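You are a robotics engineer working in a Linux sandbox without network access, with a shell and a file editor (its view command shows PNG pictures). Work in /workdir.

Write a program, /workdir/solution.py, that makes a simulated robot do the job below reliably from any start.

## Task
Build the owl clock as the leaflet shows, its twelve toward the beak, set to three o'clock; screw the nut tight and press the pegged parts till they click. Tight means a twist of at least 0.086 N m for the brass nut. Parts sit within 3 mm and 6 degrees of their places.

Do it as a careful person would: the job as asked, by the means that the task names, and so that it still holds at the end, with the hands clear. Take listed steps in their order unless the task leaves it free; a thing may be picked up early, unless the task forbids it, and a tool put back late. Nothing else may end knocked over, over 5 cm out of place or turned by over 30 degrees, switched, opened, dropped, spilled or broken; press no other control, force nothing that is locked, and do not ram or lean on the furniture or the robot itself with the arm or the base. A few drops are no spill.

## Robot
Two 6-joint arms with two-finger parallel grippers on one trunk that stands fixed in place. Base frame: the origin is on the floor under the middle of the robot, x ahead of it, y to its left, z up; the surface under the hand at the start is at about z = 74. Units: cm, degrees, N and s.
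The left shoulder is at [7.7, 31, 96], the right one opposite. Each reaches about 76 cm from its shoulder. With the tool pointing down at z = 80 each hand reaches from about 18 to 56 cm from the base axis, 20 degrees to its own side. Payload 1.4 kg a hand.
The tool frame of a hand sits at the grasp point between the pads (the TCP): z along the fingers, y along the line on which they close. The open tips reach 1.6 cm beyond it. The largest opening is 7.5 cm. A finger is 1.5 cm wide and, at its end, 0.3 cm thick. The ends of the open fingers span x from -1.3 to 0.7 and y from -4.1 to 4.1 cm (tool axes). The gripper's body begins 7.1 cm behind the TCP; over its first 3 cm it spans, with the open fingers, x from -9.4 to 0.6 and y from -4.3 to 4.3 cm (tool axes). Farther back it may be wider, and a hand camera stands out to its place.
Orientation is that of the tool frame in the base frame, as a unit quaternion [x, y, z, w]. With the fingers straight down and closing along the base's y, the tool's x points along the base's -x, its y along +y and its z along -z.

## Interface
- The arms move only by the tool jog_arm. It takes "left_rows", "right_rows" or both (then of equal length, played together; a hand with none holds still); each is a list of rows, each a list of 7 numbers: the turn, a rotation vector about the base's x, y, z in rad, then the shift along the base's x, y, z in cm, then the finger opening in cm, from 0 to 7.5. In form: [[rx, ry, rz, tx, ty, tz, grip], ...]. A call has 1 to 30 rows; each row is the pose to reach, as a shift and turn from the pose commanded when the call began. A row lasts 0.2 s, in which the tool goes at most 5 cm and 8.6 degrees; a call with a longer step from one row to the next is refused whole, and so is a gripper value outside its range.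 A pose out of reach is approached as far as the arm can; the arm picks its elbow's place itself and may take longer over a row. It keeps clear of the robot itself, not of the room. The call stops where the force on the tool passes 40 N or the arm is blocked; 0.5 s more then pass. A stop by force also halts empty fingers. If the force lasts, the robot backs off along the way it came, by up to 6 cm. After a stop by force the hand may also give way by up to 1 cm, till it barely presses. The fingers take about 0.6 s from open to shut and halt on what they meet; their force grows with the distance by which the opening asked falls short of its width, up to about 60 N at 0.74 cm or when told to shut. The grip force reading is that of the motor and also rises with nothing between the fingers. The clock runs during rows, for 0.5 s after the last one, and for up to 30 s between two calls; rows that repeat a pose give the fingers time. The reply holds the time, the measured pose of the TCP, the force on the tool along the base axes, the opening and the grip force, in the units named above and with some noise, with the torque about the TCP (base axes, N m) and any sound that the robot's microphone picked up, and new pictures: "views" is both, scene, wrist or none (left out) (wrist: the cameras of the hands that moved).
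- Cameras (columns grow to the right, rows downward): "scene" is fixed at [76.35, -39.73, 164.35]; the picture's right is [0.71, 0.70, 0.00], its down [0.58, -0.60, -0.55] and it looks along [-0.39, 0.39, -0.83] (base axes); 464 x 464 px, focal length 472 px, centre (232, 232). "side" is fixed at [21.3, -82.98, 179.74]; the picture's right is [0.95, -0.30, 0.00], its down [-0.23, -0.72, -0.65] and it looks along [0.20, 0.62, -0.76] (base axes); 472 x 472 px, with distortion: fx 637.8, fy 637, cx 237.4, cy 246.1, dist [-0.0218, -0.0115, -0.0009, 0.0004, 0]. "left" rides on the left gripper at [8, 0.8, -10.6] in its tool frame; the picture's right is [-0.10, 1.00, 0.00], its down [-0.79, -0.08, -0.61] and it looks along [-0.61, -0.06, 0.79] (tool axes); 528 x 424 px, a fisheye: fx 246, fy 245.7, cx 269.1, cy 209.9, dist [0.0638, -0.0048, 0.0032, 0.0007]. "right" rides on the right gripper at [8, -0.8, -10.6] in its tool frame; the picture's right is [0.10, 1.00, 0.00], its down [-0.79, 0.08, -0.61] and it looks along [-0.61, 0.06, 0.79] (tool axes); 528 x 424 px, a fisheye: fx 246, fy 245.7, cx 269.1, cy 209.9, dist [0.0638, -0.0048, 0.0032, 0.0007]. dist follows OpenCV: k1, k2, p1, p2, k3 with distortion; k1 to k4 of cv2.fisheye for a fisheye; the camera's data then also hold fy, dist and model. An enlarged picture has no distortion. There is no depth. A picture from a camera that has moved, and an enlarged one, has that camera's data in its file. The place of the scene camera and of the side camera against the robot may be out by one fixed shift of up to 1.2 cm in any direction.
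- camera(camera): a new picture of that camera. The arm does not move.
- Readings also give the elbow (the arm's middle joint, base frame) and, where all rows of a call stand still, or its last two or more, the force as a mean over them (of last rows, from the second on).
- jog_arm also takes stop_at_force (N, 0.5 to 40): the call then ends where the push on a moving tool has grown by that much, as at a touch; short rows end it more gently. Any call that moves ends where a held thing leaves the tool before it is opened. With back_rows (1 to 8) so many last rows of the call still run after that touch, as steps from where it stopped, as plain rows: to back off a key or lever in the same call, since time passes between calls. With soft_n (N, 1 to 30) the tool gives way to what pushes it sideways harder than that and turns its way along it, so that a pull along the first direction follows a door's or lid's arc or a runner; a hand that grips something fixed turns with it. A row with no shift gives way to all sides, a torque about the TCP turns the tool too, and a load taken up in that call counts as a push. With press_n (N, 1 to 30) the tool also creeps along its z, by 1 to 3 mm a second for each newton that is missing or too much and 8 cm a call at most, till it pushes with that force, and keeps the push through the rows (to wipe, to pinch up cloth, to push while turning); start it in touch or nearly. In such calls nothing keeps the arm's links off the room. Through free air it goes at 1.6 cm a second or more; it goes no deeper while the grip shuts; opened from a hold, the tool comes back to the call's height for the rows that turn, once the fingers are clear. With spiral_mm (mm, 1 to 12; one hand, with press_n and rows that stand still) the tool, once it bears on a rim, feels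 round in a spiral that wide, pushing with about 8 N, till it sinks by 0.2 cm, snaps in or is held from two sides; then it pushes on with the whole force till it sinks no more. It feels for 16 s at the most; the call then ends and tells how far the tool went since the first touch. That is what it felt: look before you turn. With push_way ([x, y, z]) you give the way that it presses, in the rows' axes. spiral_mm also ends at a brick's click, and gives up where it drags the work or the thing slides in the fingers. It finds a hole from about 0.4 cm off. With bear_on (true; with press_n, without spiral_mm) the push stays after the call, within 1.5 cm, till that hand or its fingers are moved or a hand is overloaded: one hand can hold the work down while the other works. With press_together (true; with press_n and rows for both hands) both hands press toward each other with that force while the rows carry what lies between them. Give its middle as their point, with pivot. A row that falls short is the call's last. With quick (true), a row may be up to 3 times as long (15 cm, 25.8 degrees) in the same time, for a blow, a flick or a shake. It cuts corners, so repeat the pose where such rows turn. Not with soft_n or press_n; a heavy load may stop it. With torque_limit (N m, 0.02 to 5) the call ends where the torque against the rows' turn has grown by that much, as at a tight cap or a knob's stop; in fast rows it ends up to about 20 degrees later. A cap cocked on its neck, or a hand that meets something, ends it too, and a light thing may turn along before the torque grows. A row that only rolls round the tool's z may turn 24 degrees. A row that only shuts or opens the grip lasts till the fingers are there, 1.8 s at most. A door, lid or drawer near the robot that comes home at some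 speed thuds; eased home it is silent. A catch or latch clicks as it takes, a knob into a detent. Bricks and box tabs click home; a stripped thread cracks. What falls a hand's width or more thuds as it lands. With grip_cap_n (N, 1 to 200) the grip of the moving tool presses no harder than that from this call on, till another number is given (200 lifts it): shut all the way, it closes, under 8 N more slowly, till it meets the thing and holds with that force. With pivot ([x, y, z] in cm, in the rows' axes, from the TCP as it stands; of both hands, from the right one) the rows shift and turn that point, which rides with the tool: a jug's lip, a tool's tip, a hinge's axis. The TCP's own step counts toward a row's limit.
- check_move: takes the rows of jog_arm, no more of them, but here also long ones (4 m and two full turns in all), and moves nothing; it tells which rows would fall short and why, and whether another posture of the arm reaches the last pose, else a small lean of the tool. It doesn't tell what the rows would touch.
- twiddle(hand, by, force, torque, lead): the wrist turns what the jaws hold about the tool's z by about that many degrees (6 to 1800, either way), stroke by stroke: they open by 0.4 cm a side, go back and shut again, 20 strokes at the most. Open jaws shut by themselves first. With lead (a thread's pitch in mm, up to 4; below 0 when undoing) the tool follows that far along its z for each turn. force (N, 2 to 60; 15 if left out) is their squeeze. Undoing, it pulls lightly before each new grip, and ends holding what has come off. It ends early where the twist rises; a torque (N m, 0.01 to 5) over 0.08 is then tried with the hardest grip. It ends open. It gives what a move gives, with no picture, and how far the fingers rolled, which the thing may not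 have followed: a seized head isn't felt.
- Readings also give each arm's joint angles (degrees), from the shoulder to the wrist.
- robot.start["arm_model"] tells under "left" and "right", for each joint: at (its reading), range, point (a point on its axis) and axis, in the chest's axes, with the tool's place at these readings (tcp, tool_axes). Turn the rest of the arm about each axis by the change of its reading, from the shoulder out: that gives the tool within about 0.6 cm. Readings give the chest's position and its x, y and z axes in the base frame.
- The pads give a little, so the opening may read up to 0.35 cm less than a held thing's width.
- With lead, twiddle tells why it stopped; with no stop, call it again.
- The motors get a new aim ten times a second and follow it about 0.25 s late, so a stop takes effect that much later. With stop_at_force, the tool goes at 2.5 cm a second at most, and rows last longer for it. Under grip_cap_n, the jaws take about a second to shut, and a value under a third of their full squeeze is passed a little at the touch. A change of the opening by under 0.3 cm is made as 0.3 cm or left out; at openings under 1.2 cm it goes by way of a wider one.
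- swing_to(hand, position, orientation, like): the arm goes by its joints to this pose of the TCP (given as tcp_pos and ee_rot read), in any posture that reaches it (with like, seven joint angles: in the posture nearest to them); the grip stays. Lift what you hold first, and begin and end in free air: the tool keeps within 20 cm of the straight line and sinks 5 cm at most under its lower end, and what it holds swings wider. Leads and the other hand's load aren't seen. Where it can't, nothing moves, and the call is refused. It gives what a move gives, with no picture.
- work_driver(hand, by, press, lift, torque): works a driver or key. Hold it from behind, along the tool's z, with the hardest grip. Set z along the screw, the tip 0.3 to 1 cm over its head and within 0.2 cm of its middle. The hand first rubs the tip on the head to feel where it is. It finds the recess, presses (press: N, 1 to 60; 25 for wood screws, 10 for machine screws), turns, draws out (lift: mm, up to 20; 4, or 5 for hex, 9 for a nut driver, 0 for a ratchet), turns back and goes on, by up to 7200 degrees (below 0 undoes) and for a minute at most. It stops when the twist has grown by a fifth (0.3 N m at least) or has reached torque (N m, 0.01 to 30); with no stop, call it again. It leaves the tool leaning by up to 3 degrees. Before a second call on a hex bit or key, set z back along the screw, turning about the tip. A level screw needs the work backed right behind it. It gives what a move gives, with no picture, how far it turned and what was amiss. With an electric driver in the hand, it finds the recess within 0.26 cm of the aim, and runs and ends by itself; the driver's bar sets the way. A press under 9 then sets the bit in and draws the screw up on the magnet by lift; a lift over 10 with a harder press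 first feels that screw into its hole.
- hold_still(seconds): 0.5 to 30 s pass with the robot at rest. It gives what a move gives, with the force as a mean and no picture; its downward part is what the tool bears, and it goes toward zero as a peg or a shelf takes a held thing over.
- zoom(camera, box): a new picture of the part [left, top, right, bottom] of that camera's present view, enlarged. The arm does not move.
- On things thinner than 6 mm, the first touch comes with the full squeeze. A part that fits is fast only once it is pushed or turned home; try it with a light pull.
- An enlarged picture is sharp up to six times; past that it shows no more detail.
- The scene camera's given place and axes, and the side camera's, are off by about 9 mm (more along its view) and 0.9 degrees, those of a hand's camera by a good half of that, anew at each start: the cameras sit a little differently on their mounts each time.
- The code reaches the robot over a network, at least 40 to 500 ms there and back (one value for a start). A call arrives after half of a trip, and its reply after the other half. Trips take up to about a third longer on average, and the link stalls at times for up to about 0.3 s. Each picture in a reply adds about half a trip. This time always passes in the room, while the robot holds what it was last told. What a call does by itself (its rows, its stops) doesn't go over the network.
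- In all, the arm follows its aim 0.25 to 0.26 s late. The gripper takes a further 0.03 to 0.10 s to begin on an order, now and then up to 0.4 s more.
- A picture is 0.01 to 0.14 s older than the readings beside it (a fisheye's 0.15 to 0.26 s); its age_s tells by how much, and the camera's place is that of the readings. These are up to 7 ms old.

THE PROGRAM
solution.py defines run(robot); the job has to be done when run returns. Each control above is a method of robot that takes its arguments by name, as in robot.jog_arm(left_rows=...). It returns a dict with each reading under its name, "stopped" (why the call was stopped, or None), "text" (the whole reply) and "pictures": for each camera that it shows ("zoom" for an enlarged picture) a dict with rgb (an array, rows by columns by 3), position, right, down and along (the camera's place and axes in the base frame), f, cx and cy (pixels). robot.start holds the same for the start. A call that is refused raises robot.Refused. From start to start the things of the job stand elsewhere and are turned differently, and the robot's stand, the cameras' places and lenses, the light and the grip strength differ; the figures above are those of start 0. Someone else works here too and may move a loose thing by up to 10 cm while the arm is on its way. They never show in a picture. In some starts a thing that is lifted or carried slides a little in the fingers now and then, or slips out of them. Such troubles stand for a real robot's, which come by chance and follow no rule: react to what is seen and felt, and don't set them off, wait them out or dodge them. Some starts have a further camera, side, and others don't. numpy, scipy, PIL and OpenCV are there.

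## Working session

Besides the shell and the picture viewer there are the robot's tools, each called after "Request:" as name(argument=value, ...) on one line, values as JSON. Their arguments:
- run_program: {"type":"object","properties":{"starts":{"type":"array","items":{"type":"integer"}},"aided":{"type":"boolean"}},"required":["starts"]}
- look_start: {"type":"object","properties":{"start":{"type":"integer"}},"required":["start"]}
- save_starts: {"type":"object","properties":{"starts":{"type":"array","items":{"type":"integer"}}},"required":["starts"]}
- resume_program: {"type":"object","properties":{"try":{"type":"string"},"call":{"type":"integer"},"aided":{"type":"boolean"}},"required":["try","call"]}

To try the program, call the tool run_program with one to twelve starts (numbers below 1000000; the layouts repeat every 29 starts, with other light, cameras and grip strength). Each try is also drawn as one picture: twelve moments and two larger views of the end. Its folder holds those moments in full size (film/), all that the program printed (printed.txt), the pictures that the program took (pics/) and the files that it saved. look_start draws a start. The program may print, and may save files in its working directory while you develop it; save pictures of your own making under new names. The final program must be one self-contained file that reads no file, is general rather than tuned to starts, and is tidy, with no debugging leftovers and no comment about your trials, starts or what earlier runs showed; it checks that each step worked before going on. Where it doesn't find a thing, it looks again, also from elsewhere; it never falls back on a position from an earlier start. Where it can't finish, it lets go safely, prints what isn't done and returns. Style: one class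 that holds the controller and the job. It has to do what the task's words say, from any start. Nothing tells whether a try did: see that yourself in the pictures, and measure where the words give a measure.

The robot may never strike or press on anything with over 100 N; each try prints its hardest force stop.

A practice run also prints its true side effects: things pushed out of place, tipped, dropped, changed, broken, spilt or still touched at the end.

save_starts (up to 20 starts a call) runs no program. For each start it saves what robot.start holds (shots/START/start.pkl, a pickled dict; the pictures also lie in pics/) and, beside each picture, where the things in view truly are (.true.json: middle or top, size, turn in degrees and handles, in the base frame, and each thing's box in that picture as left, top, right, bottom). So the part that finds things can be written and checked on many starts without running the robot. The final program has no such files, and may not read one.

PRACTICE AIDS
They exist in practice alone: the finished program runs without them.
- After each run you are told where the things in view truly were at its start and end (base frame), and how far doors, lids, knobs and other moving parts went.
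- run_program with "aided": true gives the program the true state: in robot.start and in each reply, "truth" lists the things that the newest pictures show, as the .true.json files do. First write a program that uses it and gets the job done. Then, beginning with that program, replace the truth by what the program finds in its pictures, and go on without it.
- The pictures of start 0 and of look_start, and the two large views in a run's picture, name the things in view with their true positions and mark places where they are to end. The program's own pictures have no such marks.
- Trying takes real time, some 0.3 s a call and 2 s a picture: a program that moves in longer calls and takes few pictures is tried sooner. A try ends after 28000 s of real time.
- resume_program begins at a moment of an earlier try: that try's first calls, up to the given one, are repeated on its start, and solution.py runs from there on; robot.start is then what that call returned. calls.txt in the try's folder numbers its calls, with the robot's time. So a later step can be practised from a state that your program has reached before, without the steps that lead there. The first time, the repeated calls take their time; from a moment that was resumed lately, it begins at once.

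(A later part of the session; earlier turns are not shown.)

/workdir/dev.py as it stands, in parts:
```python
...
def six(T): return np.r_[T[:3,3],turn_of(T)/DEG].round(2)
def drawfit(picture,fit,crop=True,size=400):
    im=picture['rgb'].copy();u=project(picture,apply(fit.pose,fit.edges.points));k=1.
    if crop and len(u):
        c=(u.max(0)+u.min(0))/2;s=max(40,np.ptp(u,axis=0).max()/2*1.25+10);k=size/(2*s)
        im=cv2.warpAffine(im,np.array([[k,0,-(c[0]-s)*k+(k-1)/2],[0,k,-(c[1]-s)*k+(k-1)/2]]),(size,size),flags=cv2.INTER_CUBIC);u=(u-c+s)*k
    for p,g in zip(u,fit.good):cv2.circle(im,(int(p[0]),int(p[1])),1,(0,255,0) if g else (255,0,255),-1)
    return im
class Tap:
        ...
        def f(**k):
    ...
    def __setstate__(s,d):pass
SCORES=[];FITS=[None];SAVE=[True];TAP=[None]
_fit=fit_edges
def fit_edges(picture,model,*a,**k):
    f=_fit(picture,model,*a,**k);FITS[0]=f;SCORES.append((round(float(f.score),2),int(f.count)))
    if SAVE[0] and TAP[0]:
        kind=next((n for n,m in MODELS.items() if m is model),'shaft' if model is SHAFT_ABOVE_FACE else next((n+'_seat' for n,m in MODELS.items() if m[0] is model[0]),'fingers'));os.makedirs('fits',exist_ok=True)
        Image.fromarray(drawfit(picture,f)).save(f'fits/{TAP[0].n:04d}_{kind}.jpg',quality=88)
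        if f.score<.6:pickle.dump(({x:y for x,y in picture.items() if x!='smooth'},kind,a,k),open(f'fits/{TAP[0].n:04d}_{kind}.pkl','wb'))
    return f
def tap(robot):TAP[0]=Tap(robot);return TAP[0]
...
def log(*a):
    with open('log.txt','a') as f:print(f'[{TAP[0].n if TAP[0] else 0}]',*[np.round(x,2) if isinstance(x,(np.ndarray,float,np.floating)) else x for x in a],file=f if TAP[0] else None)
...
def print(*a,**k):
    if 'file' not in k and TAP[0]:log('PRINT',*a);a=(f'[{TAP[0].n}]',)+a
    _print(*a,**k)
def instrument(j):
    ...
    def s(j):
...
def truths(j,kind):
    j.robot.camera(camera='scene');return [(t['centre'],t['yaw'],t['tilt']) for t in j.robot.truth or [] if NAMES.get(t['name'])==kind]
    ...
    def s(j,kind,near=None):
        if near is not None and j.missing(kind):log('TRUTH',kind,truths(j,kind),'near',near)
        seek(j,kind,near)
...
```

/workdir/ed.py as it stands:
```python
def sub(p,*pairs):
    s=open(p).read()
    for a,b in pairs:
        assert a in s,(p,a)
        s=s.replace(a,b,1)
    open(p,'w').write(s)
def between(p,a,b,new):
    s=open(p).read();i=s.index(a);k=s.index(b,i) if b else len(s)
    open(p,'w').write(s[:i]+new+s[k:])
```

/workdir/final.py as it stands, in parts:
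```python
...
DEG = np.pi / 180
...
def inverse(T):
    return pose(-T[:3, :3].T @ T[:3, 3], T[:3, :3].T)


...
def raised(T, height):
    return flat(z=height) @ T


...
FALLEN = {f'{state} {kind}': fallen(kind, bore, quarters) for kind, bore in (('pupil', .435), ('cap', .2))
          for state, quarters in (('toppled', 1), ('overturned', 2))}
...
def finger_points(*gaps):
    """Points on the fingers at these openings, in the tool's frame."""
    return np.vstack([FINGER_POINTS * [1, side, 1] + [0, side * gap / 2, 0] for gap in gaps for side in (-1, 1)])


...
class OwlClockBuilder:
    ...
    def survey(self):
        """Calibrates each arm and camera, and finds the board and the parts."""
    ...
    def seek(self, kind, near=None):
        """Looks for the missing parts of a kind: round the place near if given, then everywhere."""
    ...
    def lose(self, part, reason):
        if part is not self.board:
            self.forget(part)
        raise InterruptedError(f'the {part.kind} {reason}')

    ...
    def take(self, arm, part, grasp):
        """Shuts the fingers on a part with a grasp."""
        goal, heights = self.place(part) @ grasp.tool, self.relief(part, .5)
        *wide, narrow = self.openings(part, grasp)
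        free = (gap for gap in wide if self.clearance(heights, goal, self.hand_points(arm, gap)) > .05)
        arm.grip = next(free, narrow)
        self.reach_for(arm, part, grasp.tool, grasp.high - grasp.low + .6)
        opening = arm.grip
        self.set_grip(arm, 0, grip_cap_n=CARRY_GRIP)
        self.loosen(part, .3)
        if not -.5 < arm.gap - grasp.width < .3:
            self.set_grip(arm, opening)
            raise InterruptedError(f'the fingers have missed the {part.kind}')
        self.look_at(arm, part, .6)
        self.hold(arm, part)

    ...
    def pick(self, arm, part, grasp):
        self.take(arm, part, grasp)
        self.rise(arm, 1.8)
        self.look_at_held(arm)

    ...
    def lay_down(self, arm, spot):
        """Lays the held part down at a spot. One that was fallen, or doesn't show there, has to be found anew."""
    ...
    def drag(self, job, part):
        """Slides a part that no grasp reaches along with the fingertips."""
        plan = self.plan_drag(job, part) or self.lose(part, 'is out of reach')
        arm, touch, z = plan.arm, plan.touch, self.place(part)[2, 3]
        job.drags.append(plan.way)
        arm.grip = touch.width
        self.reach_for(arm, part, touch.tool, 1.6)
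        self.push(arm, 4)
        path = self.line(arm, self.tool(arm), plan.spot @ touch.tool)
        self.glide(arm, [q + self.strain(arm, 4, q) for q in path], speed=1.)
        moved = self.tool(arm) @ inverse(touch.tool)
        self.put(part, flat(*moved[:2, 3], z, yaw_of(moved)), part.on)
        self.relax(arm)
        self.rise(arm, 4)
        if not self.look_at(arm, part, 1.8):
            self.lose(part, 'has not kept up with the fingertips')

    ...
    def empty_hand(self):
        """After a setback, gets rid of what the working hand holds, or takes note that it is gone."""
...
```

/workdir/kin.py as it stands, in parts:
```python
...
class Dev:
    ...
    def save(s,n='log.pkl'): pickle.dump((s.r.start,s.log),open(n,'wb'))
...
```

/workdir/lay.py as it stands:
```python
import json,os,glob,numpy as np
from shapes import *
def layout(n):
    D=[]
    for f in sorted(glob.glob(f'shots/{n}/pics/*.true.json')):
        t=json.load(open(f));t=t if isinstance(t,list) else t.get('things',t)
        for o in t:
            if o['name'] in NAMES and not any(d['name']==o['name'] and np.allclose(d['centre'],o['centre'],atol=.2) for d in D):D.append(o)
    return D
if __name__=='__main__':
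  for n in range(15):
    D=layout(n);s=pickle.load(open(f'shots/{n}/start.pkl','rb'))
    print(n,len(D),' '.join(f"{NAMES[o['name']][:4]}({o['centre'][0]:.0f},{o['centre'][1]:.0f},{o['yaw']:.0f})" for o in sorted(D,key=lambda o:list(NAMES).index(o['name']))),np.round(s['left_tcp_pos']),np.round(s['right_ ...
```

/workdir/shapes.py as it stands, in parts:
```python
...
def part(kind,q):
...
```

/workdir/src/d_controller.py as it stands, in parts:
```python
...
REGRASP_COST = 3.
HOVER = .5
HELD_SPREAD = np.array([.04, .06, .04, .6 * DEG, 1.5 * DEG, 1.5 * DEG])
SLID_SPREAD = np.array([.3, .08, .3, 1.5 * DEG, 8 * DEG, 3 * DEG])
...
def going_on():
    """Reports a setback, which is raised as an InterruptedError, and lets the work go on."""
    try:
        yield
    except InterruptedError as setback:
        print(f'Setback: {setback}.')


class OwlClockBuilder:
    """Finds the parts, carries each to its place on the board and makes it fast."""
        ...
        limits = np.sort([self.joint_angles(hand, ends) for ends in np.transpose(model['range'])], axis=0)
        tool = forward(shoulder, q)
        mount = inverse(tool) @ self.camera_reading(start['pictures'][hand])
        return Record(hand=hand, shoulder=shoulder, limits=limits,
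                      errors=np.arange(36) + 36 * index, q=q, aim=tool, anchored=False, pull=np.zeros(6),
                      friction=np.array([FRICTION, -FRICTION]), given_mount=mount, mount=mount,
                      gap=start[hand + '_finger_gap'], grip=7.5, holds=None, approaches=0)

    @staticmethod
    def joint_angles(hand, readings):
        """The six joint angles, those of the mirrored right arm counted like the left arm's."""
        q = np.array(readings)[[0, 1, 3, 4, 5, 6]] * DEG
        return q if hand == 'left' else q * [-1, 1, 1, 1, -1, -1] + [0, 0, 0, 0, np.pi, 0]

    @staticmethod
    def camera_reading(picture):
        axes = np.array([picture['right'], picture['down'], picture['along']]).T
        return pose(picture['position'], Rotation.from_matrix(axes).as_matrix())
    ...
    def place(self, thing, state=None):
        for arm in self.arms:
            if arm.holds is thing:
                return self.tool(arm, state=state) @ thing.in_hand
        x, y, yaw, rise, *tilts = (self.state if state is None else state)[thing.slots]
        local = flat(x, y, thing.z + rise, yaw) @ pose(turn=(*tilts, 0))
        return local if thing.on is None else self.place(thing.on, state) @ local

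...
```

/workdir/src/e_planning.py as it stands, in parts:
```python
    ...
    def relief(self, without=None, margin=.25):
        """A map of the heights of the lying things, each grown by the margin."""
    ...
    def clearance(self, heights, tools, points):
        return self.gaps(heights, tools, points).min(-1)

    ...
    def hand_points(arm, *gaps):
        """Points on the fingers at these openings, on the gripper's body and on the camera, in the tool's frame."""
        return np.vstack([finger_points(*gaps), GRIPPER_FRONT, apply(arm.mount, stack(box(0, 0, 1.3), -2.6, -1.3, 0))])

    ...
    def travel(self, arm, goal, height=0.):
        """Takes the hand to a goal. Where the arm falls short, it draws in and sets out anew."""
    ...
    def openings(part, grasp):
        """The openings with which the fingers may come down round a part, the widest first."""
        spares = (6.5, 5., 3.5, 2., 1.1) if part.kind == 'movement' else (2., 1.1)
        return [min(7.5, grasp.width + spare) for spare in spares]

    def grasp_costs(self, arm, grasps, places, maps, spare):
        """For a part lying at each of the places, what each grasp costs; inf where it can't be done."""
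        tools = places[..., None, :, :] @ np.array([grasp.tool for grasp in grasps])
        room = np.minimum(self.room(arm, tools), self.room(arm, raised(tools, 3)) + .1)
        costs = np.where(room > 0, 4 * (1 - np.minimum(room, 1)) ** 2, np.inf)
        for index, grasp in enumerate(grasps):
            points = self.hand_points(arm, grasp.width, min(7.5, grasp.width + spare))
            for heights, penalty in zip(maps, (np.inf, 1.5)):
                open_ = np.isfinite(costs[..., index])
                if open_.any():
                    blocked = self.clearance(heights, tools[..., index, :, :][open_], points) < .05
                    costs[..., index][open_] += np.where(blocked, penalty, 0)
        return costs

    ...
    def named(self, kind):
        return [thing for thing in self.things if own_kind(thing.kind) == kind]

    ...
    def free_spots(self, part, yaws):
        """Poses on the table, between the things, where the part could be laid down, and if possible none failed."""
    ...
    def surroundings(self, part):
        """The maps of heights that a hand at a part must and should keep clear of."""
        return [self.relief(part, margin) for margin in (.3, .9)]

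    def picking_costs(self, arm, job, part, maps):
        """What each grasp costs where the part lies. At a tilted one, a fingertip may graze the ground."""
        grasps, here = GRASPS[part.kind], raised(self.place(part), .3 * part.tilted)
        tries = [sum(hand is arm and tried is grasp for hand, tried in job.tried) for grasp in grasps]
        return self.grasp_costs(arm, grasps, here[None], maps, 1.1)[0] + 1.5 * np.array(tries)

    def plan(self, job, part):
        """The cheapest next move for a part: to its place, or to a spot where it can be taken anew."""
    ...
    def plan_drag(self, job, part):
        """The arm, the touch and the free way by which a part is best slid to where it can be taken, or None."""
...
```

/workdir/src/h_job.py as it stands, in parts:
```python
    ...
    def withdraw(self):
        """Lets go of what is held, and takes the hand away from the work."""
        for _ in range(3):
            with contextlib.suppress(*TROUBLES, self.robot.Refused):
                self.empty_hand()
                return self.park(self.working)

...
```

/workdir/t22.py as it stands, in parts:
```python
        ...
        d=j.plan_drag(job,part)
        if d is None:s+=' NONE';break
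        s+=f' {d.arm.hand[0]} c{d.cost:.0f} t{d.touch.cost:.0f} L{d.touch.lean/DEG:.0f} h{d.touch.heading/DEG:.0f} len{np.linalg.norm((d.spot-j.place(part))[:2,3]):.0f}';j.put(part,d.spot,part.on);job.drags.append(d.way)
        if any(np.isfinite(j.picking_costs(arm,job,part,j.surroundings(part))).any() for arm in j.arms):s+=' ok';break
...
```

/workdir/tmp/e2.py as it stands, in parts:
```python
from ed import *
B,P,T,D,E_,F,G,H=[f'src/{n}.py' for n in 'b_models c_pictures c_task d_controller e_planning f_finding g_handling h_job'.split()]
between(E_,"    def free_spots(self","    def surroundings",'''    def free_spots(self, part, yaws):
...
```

```bash
cd /workdir && cat > tmp/e3.py <<'E'
from ed import *
B,P,T,D,E_,F,G,H=[f'src/{n}.py' for n in 'b_models c_pictures c_task d_controller e_planning f_finding g_handling h_job'.split()]
between(E_,"    @staticmethod\n    def openings","    def grasp_costs",'''    def opening(self, arm, part, grasp):
        """The widest opening with which the fingers come down round a part, clear of the things beside it."""
        for spare in (6.5, 5., 3.5, 2., 1.1)[0 if part.kind == 'movement' else 3:]:
            gap, heights = min(7.5, grasp.width + spare), self.relief(part, min(.5, spare / 4))
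            if self.clearance(heights, raised(self.place(part), .3) @ grasp.tool, finger_points(gap)) > .3:
                return gap
        return grasp.width + TIGHT_SPARE

''')
sub(E_,("""        \"\"\"What each grasp costs where the part lies. At a tilted one, a fingertip may graze the ground.\"\"\"
""","""        \"\"\"What each grasp costs where the part lies.

        At a tilted part a fingertip may graze the ground, and once dragging has been tried, the things beside it.
        \"\"\"
"""),
("""        return self.grasp_costs(arm, grasps, here[None], maps, 1.1)[0] + 1.5 * np.array(tries)
""","""        costs = self.grasp_costs(arm, grasps, here[None], maps, 1.1)[0]
        if job.drags:
            tight = self.grasp_costs(arm, grasps, here[None], [self.relief(part, 0)], TIGHT_SPARE)[0]
            costs = np.minimum(costs, tight + 12)
        return costs + 1.5 * np.array(tries)
"""))
sub(D,("HOVER = .5\n","HOVER, TIGHT_SPARE = .5, .6\n"))
sub(G,("""        goal, heights = self.place(part) @ grasp.tool, self.relief(part, .5)
        *wide, narrow = self.openings(part, grasp)
        free = (gap for gap in wide if self.clearance(heights, goal, self.hand_points(arm, gap)) > .05)
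        arm.grip = next(free, narrow)
""","""        arm.grip = opening = self.opening(arm, part, grasp)
"""),("        opening = arm.grip\n",""),
("""        plan = self.plan_drag(job, part) or self.lose(part, 'is out of reach')
        arm, touch, z = plan.arm, plan.touch, self.place(part)[2, 3]
        job.drags.append(plan.way)
""","""        plan = self.plan_drag(job, part)
        job.drags.append(plan.way if plan else 0.)
        if plan is None:
            self.lose(part, 'is hard to get at')
        arm, touch, z = plan.arm, plan.touch, self.place(part)[2, 3]
"""))
sub('t22.py',("if d is None:s+=' NONE';break","""if d is None:
            job.drags.append(0);s+=' NONE'+' tight ok'*any(np.isfinite(j.picking_costs(arm,job,part,j.surroundings(part))).any() for arm in j.arms);break"""))
E
python tmp/e3.py && python build.py && (timeout 550 python t22.py 3 150 > tmp/a.txt 2>&1 &  timeout 550 python t22.py 4 150 > tmp/b.txt 2>&1; wait); cat tmp/a.txt tmp/b.txt | grep -E "NONE|14 foot|Error"
```

```text
unused globals []
unused in opening {'arm'}
lines 2194 long []
10 pupil [ 55.15  -0.79  74.   162.87]  NONE tight ok 1
10 cap [  51.     22.87   74.   -162.16]  NONE tight ok 1
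6 cap [  47.26   19.4    74.   -164.07]  NONE tight ok 1
13 cap [45.57 17.27 77.16 -6.97]  NONE 0
1 pupil [ 63.48  12.82  75.2  -29.39]  NONE 1
7 cap [  47.82   17.34   77.16 -159.2 ]  NONE 1
13 cap [ 42.98  19.46  77.16 -15.24]  NONE tight ok 1
14 foot [  22.75    7.87   74.   -137.06]  l c28 t2 L0 h45 len2 l c29 t2 L0 h315 len2 l c31 t2 L0 h45 len2 2
0 pupil [ 52.12  12.75  75.2  -91.83]  NONE tight ok 1
6 pupil [  60.8     4.95   74.   -126.78]  NONE 1
5 cap [ 44.06  25.43  75.2  -54.68]  NONE 1
2 pupil [  48.17    8.36   75.2  -117.21]  NONE 1
0 cap [ 44.97  13.55  75.2  119.29]  NONE 1
3 pupil [  49.73   11.38   75.2  -140.43]  NONE 1
```

```bash
cd /workdir && cat > tmp/e4.py <<'E'
from ed import *
B,P,T,D,E_,F,G,H=[f'src/{n}.py' for n in 'b_models c_pictures c_task d_controller e_planning f_finding g_handling h_job'.split()]
sub(E_,("""    def opening(self, arm, part, grasp):""","""    def eased(self, part):
        \"\"\"A part's place, but higher if it lies tilted: a fingertip may then graze the ground.\"\"\"
        return raised(self.place(part), .3 * part.tilted)

    def opening(self, part, grasp):"""),
("raised(self.place(part), .3) @ grasp.tool, finger_points(gap)) > .3:","self.eased(part) @ grasp.tool, finger_points(gap)) > .05:"),
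("""        \"\"\"What each grasp costs where the part lies.

        At a tilted part a fingertip may graze the ground, and once dragging has been tried, the things beside it.
        \"\"\"
""","""        \"\"\"What each grasp costs where the part lies. Once dragging has been tried, tight ones are allowed.\"\"\"
"""),
("GRASPS[part.kind], raised(self.place(part), .3 * part.tilted)","GRASPS[part.kind], self.eased(part)"))
sub(G,("self.opening(arm, part, grasp)","self.opening(part, grasp)"))
sub('dev.py',("""        Image.fromarray(drawfit(picture,f)).save(f'fits/{TAP[0].n:04d}_{kind}.jpg',quality=88)
        if f.score<.6:pickle.dump(({x:y for x,y in picture.items() if x!='smooth'},kind,a,k),open(f'fits/{TAP[0].n:04d}_{kind}.pkl','wb'))
""","""        name=f'fits/{TAP[0].n:04d}_{kind.replace(" ","-")}'
        if f.score>=BEST.get(name,0):
            BEST[name]=f.score;Image.fromarray(drawfit(picture,f)).save(name+'.jpg',quality=88)
            if kind!='board' or f.score<.6:
                ok,png=cv2.imencode('.png',picture['rgb']);pickle.dump(({x:png if x=='rgb' else y for x,y in picture.items() if x!='smooth'},kind,(a[0],a[1],None,*a[3:]),k),open(name+'.pk2','wb'))
"""),("SCORES=[];","BEST={};SCORES=[];"))
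E
python tmp/e4.py && python build.py && df -h /workdir | tail -1 && du -sh runs && cat > devfall.py <<'E'
import sys
sys.path.insert(0,'/workdir')
from dev import *
def run(robot):
    j=OwlClockBuilder(tap(robot));instrument(j);j.survey();rng=np.random.default_rng(int(abs(robot.start['truth'][0]['centre'][0])*1000))
    for kind in ('pupil','cap','pupil','cap'):
        job=next(s for s in j.steps if s.kind==kind);job.tried=[];job.drags=[];dropped=False
        for attempt in range(12):
            try:
                with going_on():
                    j.empty_hand();j.seek(kind,j.lost_at)
                    parts=j.named(kind);fallen_=[p for p in parts if p.kind in FALLEN]
                    log('STATE',[(p.kind,six(j.place(p))[[0,1,2,5]].tolist()) for p in parts],truths(j,kind))
                    if dropped and not fallen_:break
                    if fallen_:
                        p=j.plan(job,fallen_[0]);log('plan',p.part.kind,p.arm.hand,p.grasp.lean/DEG,p.cost,p.spot[:2,3])
                        if not np.isfinite(p.cost):j.drag(job,p.part);continue
                        job.tried.append((p.arm,p.grasp));j.pick(p.arm,p.part,p.grasp);j.lay_down(p.arm,p.spot);continue
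                    p=min((j.plan(job,q) for q in parts),key=lambda p:p.cost);j.pick(p.arm,p.part,p.grasp);arm=p.arm
                    spots=j.free_spots(p.part,np.arange(0,360,30)*DEG);g=Record(tool=inverse(p.part.in_hand),width=p.part.width)
                    c=j.grasp_costs(arm,[g],spots,[j.relief(p.part,3.5)],1.1)[:,0]+abs(np.linalg.norm((spots-j.place(p.part))[:,:2,3],axis=1)-16)/5
                    j.robot.drop=[1,rng.uniform(.7,.9),p.part.width];dropped=True
                    j.travel(arm,raised(spots[c.argmin()]@g.tool,5))
            except RuntimeError as e:print('GAVE UP',kind,e,truths(j,kind));break
    j.withdraw()
E
cp devfall.py solution.py
```

```text
unused globals []
lines 2195 long []
/dev/vda        252G  9.1G   73G  12% /
7.6G	runs
```

Request:
run_program(starts=[30,32,37,40], aided=true)

```text
start 30: the program ran to its end; ended at 562 s after 246 calls; force stops 0; side effects: none; picture: runs/035_start30/film.png
truly, at the start (base frame, cm): owl board middle [53.4, 12.1, 75.4], turned -84.0 degrees; clock face middle [53.0, 42.1, 74.7], turned -84.0 degrees; eye disc middle [66.6, -9.4, 74.4], turned 117.0 degrees; eye disc middle [49.1, -7.2, 74.4], turned -80.0 degrees; clock movement middle [41.2, 49.8, 76.6], turned 17.0 degrees; brass nut middle [38.2, 37.0, 74.4], turned -80.0 degrees; hour hand middle [50.1, 56.3, 74.4], turned 164.0 degrees; minute hand middle [70.0, 33.4, 74.4], turned 103.0 degrees; centre cap middle [30.7, 43.0, 74.5], turned 28.0 degrees; owl wing middle [39.3, -15.0, 74.4], turned 170.0 degrees; owl pupil middle [47.8, -17.6, 74.7], turned 21.0 degrees; owl foot middle [48.8, -35.2, 74.5], turned 152.0 degrees; owl wing middle [37.3, -31.6, 74.4], turned -86.0 degrees; owl pupil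 middle [32.3, -17.6, 74.7], turned 38.0 degrees; owl foot middle [57.3, -6.5, 74.5], turned -89.0 degrees; owl beak middle [54.4, -28.7, 74.6], turned 134.0 degrees
truly, at the end (base frame, cm): owl board middle [53.4, 12.1, 75.4], turned -84.0 degrees; clock face middle [53.0, 42.1, 74.7], turned -84.0 degrees; eye disc middle [66.6, -9.4, 74.4], turned 117.0 degrees; eye disc middle [49.2, -7.2, 74.4], turned -80.0 degrees; clock movement middle [41.2, 49.8, 76.6], turned 17.0 degrees; brass nut middle [38.2, 37.0, 74.4], turned -80.0 degrees; hour hand middle [50.1, 56.3, 74.4], turned 164.0 degrees; minute hand middle [70.0, 33.4, 74.4], turned 103.0 degrees; centre cap middle [46.9, 27.5, 74.5], turned 112.0 degrees; owl wing middle [39.3, -15.0, 74.4], turned 170.0 degrees; owl pupil middle [47.6, -17.6, 74.7], turned 21.0 degrees; owl foot middle [48.8, -35.2, 74.5], turned 152.0 degrees; owl wing middle [37.3, -31.6, 74.4], turned -86.0 degrees; owl pupil middle [34.9, -7.8, 74.7], turned 143.0 degrees; owl foot middle [57.3, -6.5, 74.5], turned -89.0 degrees; owl beak middle [54.4, -28.7, 74.6], turned 134.0 degrees
[91] Setback: the pupil has left the fingers.
[110] Setback: the toppled pupil has not kept up with the fingertips.
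[142] Setback: the fingers have missed the toppled pupil.
[145] Setback: the toppled pupil is not where it was.
[162] Setback: the cap has left the fingers.
[180] Setback: the pupil has left the fingers.
[241] Setback: the cap has left the fingers.

start 32: the program ran to its end; ended at 286 s after 160 calls; force stops 0; side effects: none; picture: runs/035_start32/film.png
truly, at the start (base frame, cm): owl board middle [46.1, 14.0, 75.4], turned -93.0 degrees; clock face middle [55.1, 37.3, 74.7], turned -147.0 degrees; eye disc middle [38.5, -3.3, 74.4], turned 13.0 degrees; eye disc middle [47.4, -25.0, 74.4], turned 5.0 degrees; clock movement middle [30.4, 33.2, 76.6], turned 173.0 degrees; brass nut middle [43.5, 59.1, 74.4], turned 165.0 degrees; hour hand middle [30.2, 44.3, 74.4], turned -51.0 degrees; minute hand middle [40.3, 51.2, 74.4], turned -22.0 degrees; centre cap middle [35.7, 56.0, 74.5], turned -58.0 degrees; owl wing middle [53.7, -5.2, 74.4], turned -52.0 degrees; owl pupil middle [27.5, -3.7, 74.7], turned -138.0 degrees; owl foot middle [41.8, -18.2, 74.5], turned 15.0 degrees; owl wing middle [60.2, -27.9, 74.4], turned 49.0 degrees; owl pupil middle [34.9, -22.6, 74.7], turned 70.0 degrees; owl foot middle [47.7, -34.5, 74.5], turned -110.0 degrees; owl beak middle [27.8, 1.7, 74.6], turned -6.0 degrees
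truly, at the end (base frame, cm): owl board middle [47.8, 20.9, 75.4], turned -97.0 degrees; clock face middle [55.1, 37.3, 74.7], turned -147.0 degrees; eye disc middle [38.5, -3.3, 74.4], turned 13.0 degrees; eye disc middle [47.4, -25.0, 74.4], turned 5.0 degrees; clock movement middle [30.4, 33.2, 76.6], turned 173.0 degrees; brass nut middle [43.5, 59.1, 74.4], turned 165.0 degrees; hour hand middle [30.2, 44.3, 74.4], turned -51.0 degrees; minute hand middle [40.3, 51.2, 74.4], turned -22.0 degrees; centre cap middle [25.8, 60.1, 74.6], turned -146.0 degrees; owl wing middle [53.7, -5.2, 74.4], turned -52.0 degrees; owl pupil middle [29.9, -1.1, 74.7], turned -138.0 degrees; owl foot middle [41.8, -18.2, 74.5], turned 15.0 degrees; owl wing middle [60.2, -27.9, 74.4], turned 49.0 degrees; owl pupil middle [34.9, -22.6, 74.7], turned 70.0 degrees; owl foot middle [47.7, -34.5, 74.5], turned -110.0 degrees; owl beak middle [27.8, 1.7, 74.6], turned -6.0 degrees
[89] Setback: the pupil has left the fingers.
[106] Setback: the cap has left the fingers.
[123] Setback: the overturned cap is hard to get at.
[139] Setback: the pupil has left the fingers.
[155] Setback: the cap has left the fingers.

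start 37: the program ran to its end; ended at 394 s after 180 calls; force stops 0; side effects: none; picture: runs/035_start37/film.png
truly, at the start (base frame, cm): owl board middle [50.8, 14.0, 75.4], turned -85.0 degrees; clock face middle [66.2, 36.7, 74.7], turned -110.0 degrees; eye disc middle [48.9, -30.3, 74.4], turned -22.0 degrees; eye disc middle [41.5, -3.8, 74.4], turned -170.0 degrees; clock movement middle [44.7, 57.2, 76.6], turned -153.0 degrees; brass nut middle [42.5, 32.7, 74.4], turned 8.0 degrees; hour hand middle [65.0, 49.4, 74.4], turned 48.0 degrees; minute hand middle [46.2, 42.4, 74.4], turned 104.0 degrees; centre cap middle [51.3, 37.8, 74.5], turned 18.0 degrees; owl wing middle [60.4, -5.4, 74.4], turned -114.0 degrees; owl pupil middle [49.0, -19.0, 74.7], turned -10.0 degrees; owl foot middle [30.9, 7.3, 74.5], turned 44.0 degrees; owl wing middle [62.3, -15.7, 74.4], turned 64.0 degrees; owl pupil middle [41.2, -16.9, 74.7], turned -89.0 degrees; owl foot middle [35.3, -20.1, 74.5], turned 147.0 degrees; owl beak middle [36.9, -10.1, 74.6], turned -116.0 degrees
truly, at the end (base frame, cm): owl board middle [50.8, 14.0, 75.4], turned -85.0 degrees; clock face middle [66.2, 36.7, 74.7], turned -110.0 degrees; eye disc middle [48.9, -30.3, 74.4], turned -22.0 degrees; eye disc middle [41.5, -3.8, 74.4], turned -170.0 degrees; clock movement middle [44.7, 57.2, 76.6], turned -153.0 degrees; brass nut middle [42.6, 32.9, 74.4], turned 10.0 degrees; hour hand middle [65.0, 49.4, 74.4], turned 48.0 degrees; minute hand middle [46.2, 42.4, 74.4], turned 104.0 degrees; centre cap middle [42.0, 39.6, 74.6], turned -148.0 degrees; owl wing middle [60.4, -5.4, 74.4], turned -114.0 degrees; owl pupil middle [49.0, -19.0, 74.7],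 turned -10.0 degrees; owl foot middle [30.9, 7.3, 74.5], turned 44.0 degrees; owl wing middle [62.3, -15.7, 74.4], turned 64.0 degrees; owl pupil middle [44.5, 0.4, 74.7], turned 22.0 degrees; owl foot middle [35.3, -20.1, 74.5], turned 147.0 degrees; owl beak middle [36.9, -10.1, 74.6], turned -116.0 degrees
[94] Setback: the pupil has left the fingers.
[115] Setback: the cap has left the fingers.
[122] Setback: the pupil is not where it was.
[137] Setback: the pupil has left the fingers.
[153] Setback: the cap has left the fingers.

start 40: the program ran to its end; ended at 545 s after 280 calls; force stops 0; side effects: none; picture: runs/035_start40/film.png
truly, at the start (base frame, cm): owl board middle [49.0, 5.0, 75.4], turned -90.0 degrees; clock face middle [47.4, 29.1, 74.7], turned -104.0 degrees; eye disc middle [69.6, 15.1, 74.4], turned 124.0 degrees; eye disc middle [69.9, -39.2, 74.4], turned 160.0 degrees; clock movement middle [44.4, 51.6, 76.6], turned 43.0 degrees; brass nut middle [32.6, 21.0, 74.4], turned -132.0 degrees; hour hand middle [34.5, 42.2, 74.4], turned 38.0 degrees; minute hand middle [57.8, 28.1, 74.4], turned 14.0 degrees; centre cap middle [73.8, 23.6, 74.5], turned 147.0 degrees; owl wing middle [52.2, -14.0, 74.4], turned -76.0 degrees; owl pupil middle [37.6, -21.1, 74.7], turned -175.0 degrees; owl foot middle [42.8, -11.1, 74.5], turned -72.0 degrees; owl wing middle [55.1, -27.9, 74.4], turned 44.0 degrees; owl pupil middle [66.3, -16.9, 74.7], turned 91.0 degrees; owl foot middle [37.4, -32.0, 74.5], turned 144.0 degrees; owl beak middle [41.3, -39.2, 74.6], turned -111.0 degrees
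truly, at the end (base frame, cm): owl board middle [49.0, 5.0, 75.4], turned -90.0 degrees; clock face middle [47.4, 29.1, 74.7], turned -104.0 degrees; eye disc middle [69.6, 15.1, 74.4], turned 124.0 degrees; eye disc middle [69.9, -39.2, 74.4], turned 160.0 degrees; clock movement middle [45.9, 50.8, 76.6], turned 44.0 degrees; brass nut middle [32.6, 21.0, 74.4], turned -132.0 degrees; hour hand middle [34.5, 42.2, 74.4], turned 38.0 degrees; minute hand middle [57.8, 28.1, 74.4], turned 14.0 degrees; centre cap middle [38.8, 39.9, 74.5], turned -41.0 degrees; owl wing middle [52.2, -14.0, 74.4], turned -76.0 degrees; owl pupil middle [43.4, -28.3, 74.7], turned -143.0 degrees; owl foot middle [42.8, -11.1, 74.5], turned -72.0 degrees; owl wing middle [55.1, -27.9, 74.4], turned 44.0 degrees; owl pupil middle [66.3, -16.9, 74.7], turned 91.0 degrees; owl foot middle [37.4, -32.0, 74.5], turned 144.0 degrees; owl beak middle [41.3, -39.2, 74.6], turned -111.0 degrees
[102] Setback: the pupil has left the fingers.
[121] Setback: the cap has left the fingers.
[135] Setback: the fingers have missed the overturned cap.
[138] Setback: the overturned cap is not where it was.
[190] Setback: the pupil has gone from under the hand.
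[207] Setback: the pupil has left the fingers.
[226] Setback: the cap has left the fingers.
```

```bash
cd /workdir && for s in 30 32 37 40; do echo "== $s"; grep -E "STATE|blob|plan|PRINT|dragged|gap|surprise" runs/035_start$s/log.txt | awk -F'[][]' '$2>85' | sed -E 's/ +/ /g; s/PRINT Setback: //' | cut -c1-215; done
```

```text
== 30
[87] gap 2.29 2.39
[91] the pupil has left the fingers.
[94] blob [45.84 -4.9 ] 5.9 True toppled pupil 1.0 False [74.] [ 45.56 -4.57 73.82 -1.43 11.48 -158.79]
[95] STATE [('pupil', [46.82, -17.67, 74.0, -0.0]), ('toppled pupil', [45.58, -4.61, 73.79, -159.27])] [([47.8, -17.6, 74.7], 21.0, 0), ([46.2, -4.6, 75.2], -69.0, 90)]
[95] plan toppled pupil left -39.0 inf [33.79 8.83]
[107] dragged right 0.78 45.0 [ 45.54 -4.56 73.9 -1.37 8.9 -159.19] [ 43.59 -7.74 73.59 -1.04 10.14 -158.64] [ 3.8 3.9 -0.9]
[110] the toppled pupil has not kept up with the fingertips.
[113] blob [43.89 -6.14] 8.0 True overturned pupil 0.91 True [74.] [43.44 -6.12 73.95 0.01 -0.06 -0. ]
[114] STATE [('pupil', [46.87, -17.67, 74.0, -0.0]), ('overturned pupil', [43.42, -6.14, 74.0, -0.0])] [([47.8, -17.6, 74.7], 21.0, 0), ([44.4, -6.1, 74.7], -1.0, 180)]
[114] plan overturned pupil right -39.0 0.09 [41.52 -3.18]
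[120] gap 2.21 2.38
[132] blob [42.15 -3.69] 4.2 True toppled pupil 0.93 True [74.] [ 42.22 -3.77 73.39 1.19 -0.71 120.37]
[133] STATE [('pupil', [46.93, -17.66, 74.0, -0.0]), ('toppled pupil', [41.93, -3.97, 74.0, 120.41])] [([47.8, -17.6, 74.7], 21.0, 0), ([42.8, -3.8, 75.2], 30.0, 90)]
[133] plan toppled pupil right -39.0 0.3 [33.79 -6.83]
[141] gap 0.0 2.38
[142] the fingers have missed the toppled pupil.
[143] STATE [('pupil', [46.93, -17.67, 74.0, -0.0]), ('toppled pupil', [41.92, -3.99, 74.0, 119.67])] [([47.8, -17.6, 74.7], 21.0, 0), ([45.1, -5.9, 74.7], 80.0, 0)]
[143] plan toppled pupil right -39.0 1.8 [33.79 -6.83]
[145] the toppled pupil is not where it was.
[148] blob [44.26 -6.01] 6.6 True pupil 0.79 True [74.] [44.27 -5.87 73.78 -0.09 0.18 -0. ]
[149] STATE [('pupil', [46.93, -17.66, 74.0, -0.0]), ('pupil', [44.16, -5.93, 74.0, -0.0])] [([47.8, -17.6, 74.7], 21.0, 0), ([45.1, -5.9, 74.7], 80.0, 0)]
[150] STATE [('cap', [29.75, 43.02, 74.0, 0.0])] [([30.7, 43.0, 74.5], 28.0, 0)]
[158] gap 1.2 1.29
[162] the cap has left the fingers.
[165] blob [29.57 27.01] 1.5 True cap 1.0 False [74.] [29.65 26.97 73.85 -2.48 -9.04 -0. ]
[166] STATE [('cap', [29.65, 26.98, 73.86, 0.2])] [([30.5, 26.9, 74.5], 27.0, 0)]
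[167] STATE [('pupil', [46.92, -17.66, 74.0, -0.0]), ('pupil', [44.14, -5.92, 74.0, -0.0])] [([47.8, -17.6, 74.7], 21.0, 0), ([45.1, -5.9, 74.7], 80.0, 0)]
[176] gap 2.24 2.39
[180] the pupil has left the fingers.
[183] blob [36.02 4.32] 6.6 True overturned pupil 0.95 True [74.] [35.73 4.52 74.06 -0.19 -0.17 0. ]
[184] STATE [('pupil', [46.91, -17.66, 74.0, -0.0]), ('overturned pupil', [35.76, 4.5, 74.0, 0.0])] [([47.8, -17.6, 74.7], 21.0, 0), ([36.7, 4.5, 74.7], 50.0, 180)]
[184] plan overturned pupil right -39.0 0.32 [39.52 -3.18]
[193] gap 2.24 2.38
[206] blob [39.69 -3.92] 4.1 True toppled pupil 0.94 True [74.] [ 39.75 -3.98 73.44 1.23 -0.62 121.46]
[207] STATE [('pupil', [46.94, -17.65, 74.0, -0.0]), ('toppled pupil', [39.49, -4.17, 74.0, 121.62])] [([47.6, -17.6, 74.7], 21.0, 0), ([40.3, -4.0, 75.2], -149.0, 90)]
[207] plan toppled pupil right -39.0 0.38 [33.79 -6.83]
[214] gap 2.26 2.38
[226] blob [33.95 -7.83] 5.7 True pupil 0.88 True [74.] [34.02 -7.78 73.88 -0.14 0.11 -0. ]
[227] STATE [('pupil', [46.94, -17.65, 74.0, -0.0]), ('pupil', [33.96, -7.82, 74.0, -0.0])] [([47.6, -17.6, 74.7], 21.0, 0), ([34.9, -7.8, 74.7], 143.0, 0)]
[228] STATE [('cap', [29.65, 26.98, 73.86, 0.2])] [([30.5, 26.9, 74.5], 27.0, 0)]
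[237] gap 1.2 1.29
[241] the cap has left the fingers.
[244] blob [45.98 27.56] 1.8 True cap 1.0 True [74.] [46.07 27.56 73.89 0.03 0.11 0. ]
[245] STATE [('cap', [46.01, 27.57, 74.0, 0.0])] [([46.9, 27.5, 74.5], 112.0, 0)]
== 32
[89] the pupil has left the fingers.
[92] blob [30.09 -2.06] 6.6 True pupil 0.94 True [74.] [30.2 -2.16 73.98 -0.11 -0.06 -0. ]
[93] STATE [('pupil', [35.52, -22.52, 74.0, -0.0]), ('pupil', [30.19, -2.15, 74.0, -0.0])] [([29.6, -2.2, 74.7], -138.0, 0), ([34.9, -22.6, 74.7], 70.0, 0)]
[94] STATE [('cap', [35.92, 56.18, 74.0, -0.0])] [([35.7, 56.0, 74.5], -58.0, 0)]
[102] gap 1.2 1.29
[106] the cap has left the fingers.
[109] blob [45.47 45.5 ] 1.6 True overturned cap 0.93 False [74.] [ 45.32 45.24 73.78 -34.17 32.63 0. ]
[110] STATE [('overturned cap', [45.33, 45.21, 73.58, -9.65])] [([45.1, 45.2, 74.6], -112.0, 129)]
[110] plan overturned cap left -39.0 inf [36.5 45.58]
[119] dragged left 0.0 51.0 [ 45.11 45.11 74.07 -44.99 40.22 -9.72] [ 46.75 45.98 73.72 -45.58 42.43 -8.5 ] [-10.8 -3.1 6.3]
[123] STATE [('overturned cap', [46.15, 45.76, 73.58, -27.5])] [([45.5, 45.5, 74.6], -52.0, 90)]
[123] plan overturned cap left -39.0 inf [36.5 45.58]
[123] the overturned cap is hard to get at.
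[126] blob [46.05 45.86] 2.1 True cap 0.67 True [74.] [46.11 45.84 73.98 0.11 -0.04 0. ]
[127] STATE [('cap', [46.07, 45.83, 74.0, 0.0])] [([45.5, 45.5, 74.6], -52.0, 90)]
[128] STATE [('pupil', [35.51, -22.5, 74.0, -0.0]), ('pupil', [30.19, -2.1, 74.0, -0.0])] [([29.6, -2.2, 74.7], -138.0, 0), ([34.9, -22.6, 74.7], 70.0, 0)]
[135] gap 2.27 2.39
[139] the pupil has left the fingers.
[142] blob [30.38 -0.86] 6.8 True pupil 0.94 True [74.] [30.5 -0.99 73.96 -0.02 -0.01 0. ]
[143] STATE [('pupil', [35.48, -22.5, 74.0, -0.0]), ('pupil', [30.48, -0.97, 74.0, 0.0])] [([29.9, -1.1, 74.7], -138.0, 0), ([34.9, -22.6, 74.7], 70.0, 0)]
[144] STATE [('cap', [46.1, 45.82, 74.0, 0.0])] [([45.5, 45.5, 74.6], -52.0, 90)]
[151] gap 1.4 1.29
[155] the cap has left the fingers.
[158] blob [26.06 60.59] 2.1 False cap 0.6 True [74.] [26.1 60.6 74.08 -0.09 -0.24 0. ]
[159] STATE [('cap', [26.11, 60.65, 74.0, 0.0])] [([25.8, 60.1, 74.6], -146.0, 90)]
== 37
[90] gap 2.3 2.39
[94] the pupil has left the fingers.
[97] blob [36.08 -3.03] 6.0 True pupil 0.9 True [74.] [36.14 -2.93 73.84 -0.12 0.12 0. ]
[98] STATE [('pupil', [49.38, -19.0, 74.0, -0.0]), ('pupil', [36.07, -2.99, 74.0, 0.0])] [([49.0, -19.0, 74.7], -10.0, 0), ([35.8, -3.0, 74.7], -84.0, 0)]
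[99] STATE [('cap', [51.71, 37.85, 74.0, 0.0])] [([51.3, 37.8, 74.5], 18.0, 0)]
[111] gap 1.21 1.29
[115] the cap has left the fingers.
[118] blob [44.06 30.89] 1.1 True cap 0.94 True [74. 74.8] [44.02 31.03 73.86 0.09 0.04 0. ]
[119] STATE [('cap', [43.95, 31.04, 73.93, -0.0])] [([43.5, 31.0, 74.5], 26.0, 0)]
[120] STATE [('pupil', [49.41, -19.0, 74.0, -0.0]), ('pupil', [36.09, -2.99, 74.0, 0.0])] [([49.0, -19.0, 74.7], -10.0, 0), ([35.8, -3.0, 74.7], -84.0, 0)]
[122] the pupil is not where it was.
[125] blob [31.98 2.74] 5.3 True pupil 0.86 True [74.] [31.94 2.74 74.08 -0.02 0.09 -0. ]
[126] STATE [('pupil', [49.41, -18.99, 74.0, -0.0]), ('pupil', [31.96, 2.72, 74.0, -0.0])] [([49.0, -19.0, 74.7], -10.0, 0), ([31.6, 2.8, 74.7], -86.0, 0)]
[133] gap 2.25 2.39
[137] the pupil has left the fingers.
[140] blob [44.98 0.62] 6.5 True pupil 0.78 True [74.] [44.77 0.5 74. 0. 0.07 0. ]
[141] STATE [('pupil', [49.42, -19.0, 74.0, -0.0]), ('pupil', [44.77, 0.5, 74.0, 0.0])] [([49.0, -19.0, 74.7], -10.0, 0), ([44.5, 0.4, 74.7], 22.0, 0)]
[142] STATE [('cap', [43.94, 31.04, 73.94, -0.0])] [([43.5, 31.0, 74.5], 26.0, 0)]
[149] gap 1.19 1.29
[153] the cap has left the fingers.
[156] blob [42.04 37.79] 1.5 True overturned cap 0.93 False [74.] [41.87 38.08 73.87 36.71 30.99 0. ]
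[157] STATE [('overturned cap', [41.81, 38.1, 73.98, 10.05])] [([41.6, 37.8, 74.6], 32.0, 129)]
[157] plan overturned cap left -39.0 0.06 [42.32 39.44]
[165] gap 1.2 1.3
[178] blob [42.41 39.69] 1.4 True cap 0.81 False [74.] [ 43.31 39.86 72.93 2.98 -25.1 0. ]
[179] STATE [('cap', [43.0, 39.79, 73.48, -0.7])] [([42.0, 39.6, 74.6], -148.0, 90)]
== 40
[89] blob [ 69.9 -39.62] 18.1 False eye 0.97 True [74.] [ 69.45 -39.24 73.97 -0.33 -0.61 0. ]
[90] STATE [('pupil', [36.98, -21.14, 74.0, -0.0]), ('pupil', [65.88, -16.83, 74.0, -0.0])] [([37.6, -21.1, 74.7], -175.0, 0), ([66.3, -16.9, 74.7], 91.0, 0)]
[98] gap 2.28 2.39
[102] the pupil has left the fingers.
[105] blob [50.89 -5.26] 5.3 False pupil 0.21 True [74.] [52.69 -4.1 74. -0. 0.04 0. ]
[106] blob [ 52.32 -29.4 ] 10.8 True pupil 0.73 True [74.] [ 51.96 -29.93 73.91 0.07 0.12 0. ]
[107] STATE [('pupil', [65.88, -16.81, 74.0, -0.0]), ('pupil', [51.9, -29.95, 74.0, 0.0])] [([52.4, -29.9, 74.7], -168.0, 0), ([66.3, -16.9, 74.7], 91.0, 0)]
[108] STATE [('cap', [73.3, 23.56, 74.0, -0.0])] [([73.8, 23.6, 74.5], 147.0, 0)]
[117] gap 1.2 1.29
[121] the cap has left the fingers.
[124] blob [51.38 44.02] 1.9 True overturned cap 0.93 False [74.] [ 51.71 43.6 74.17 -36.34 -32.64 -0. ]
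[125] STATE [('overturned cap', [51.72, 43.61, 74.16, 10.62])] [([52.0, 43.8, 74.6], 75.0, 129)]
[125] plan overturned cap left -39.0 0.6 [38.11 32.64]
[134] gap 0.0 1.3
[135] the fingers have missed the overturned cap.
[136] STATE [('overturned cap', [51.69, 43.62, 74.2, 10.63])] [([50.3, 41.4, 74.6], 106.0, 90)]
[136] plan overturned cap left -39.0 0.6 [38.11 32.64]
[138] the overturned cap is not where it was.
[141] blob [49.82 41.5 ] 1.7 True toppled cap 0.87 False [74.] [49.56 41.49 74.15 -1.29 0.51 15.71]
[142] STATE [('toppled cap', [49.59, 41.48, 74.1, 15.77])] [([50.3, 41.4, 74.6], 106.0, 90)]
[142] plan toppled cap left 8.0 4.25 [42. 42.]
[148] gap 1.2 1.3
[160] blob [41.57 41.89] 1.8 True toppled cap 0.86 True [74.] [ 41.62 41.91 73.77 -0.07 0.06 118.7 ]
[161] STATE [('toppled cap', [41.51, 41.88, 74.0, 119.41])] [([42.0, 41.8, 74.6], -150.0, 87)]
[161] plan toppled cap left -39.0 0.32 [36.33 34.56]
[169] gap 1.22 1.3
[181] blob [35.92 34.13] 1.8 True cap 1.0 True [74.] [36.01 34.21 73.89 -0.01 0.15 0. ]
[182] STATE [('cap', [35.95, 34.2, 74.0, 0.0])] [([36.6, 34.1, 74.5], 151.0, 0)]
[183] STATE [('pupil', [65.89, -16.8, 74.0, -0.0]), ('pupil', [51.9, -29.93, 74.0, 0.0])] [([52.4, -29.9, 74.7], -168.0, 0), ([66.3, -16.9, 74.7], 91.0, 0)]
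[190] the pupil has gone from under the hand.
[193] blob [ 55.35 -36.41] 6.1 True pupil 0.92 True [74.] [ 55.42 -36.4 73.94 0.13 0.18 -0. ]
[194] STATE [('pupil', [65.9, -16.79, 74.0, -0.0]), ('pupil', [55.39, -36.39, 74.0, -0.0])] [([55.8, -36.4, 74.7], -166.0, 0), ([66.3, -16.9, 74.7], 91.0, 0)]
[203] gap 2.3 2.39
[207] the pupil has left the fingers.
[210] blob [ 42.9 -28.31] 5.7 True pupil 0.91 True [74.] [ 43.02 -28.28 73.98 -0.03 0.18 -0. ]
[211] STATE [('pupil', [65.92, -16.74, 74.0, -0.0]), ('pupil', [43.01, -28.28, 74.0, -0.0])] [([43.4, -28.3, 74.7], -143.0, 0), ([66.3, -16.9, 74.7], 91.0, 0)]
[212] STATE [('cap', [35.89, 34.19, 74.0, 0.0])] [([36.6, 34.1, 74.5], 151.0, 0)]
[222] gap 1.2 1.29
[226] the cap has left the fingers.
[229] blob [50.86 50.19] 2.1 True toppled cap 1.0 False [74.] [ 50.64 50.09 74. -5.7 4.46 -101.41]
[230] STATE [('toppled cap', [50.66, 50.09, 73.98, -101.3])] [([51.3, 49.8, 74.6], 171.0, 90)]
[230] plan toppled cap left 24.0 4.3 [44. 44.]
[239] gap 1.2 1.3
[251] blob [43.89 43.89] 1.9 True toppled cap 1.0 True [74.] [ 43.83 43.91 73.97 0.36 -0.14 141.49]
[252] STATE [('toppled cap', [43.82, 43.9, 74.0, 141.68])] [([44.4, 43.8, 74.6], 49.0, 90)]
[252] plan toppled cap left -39.0 0.41 [37.89 40.64]
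[266] gap 1.2 1.3
[278] blob [38.15 39.96] 1.9 True cap 1.0 True [74.] [38.25 40.03 73.88 -0.1 0.16 -0. ]
[279] STATE [('cap', [38.19, 40.01, 74.0, 0.0])] [([38.8, 39.9, 74.5], -41.0, 0)]
```

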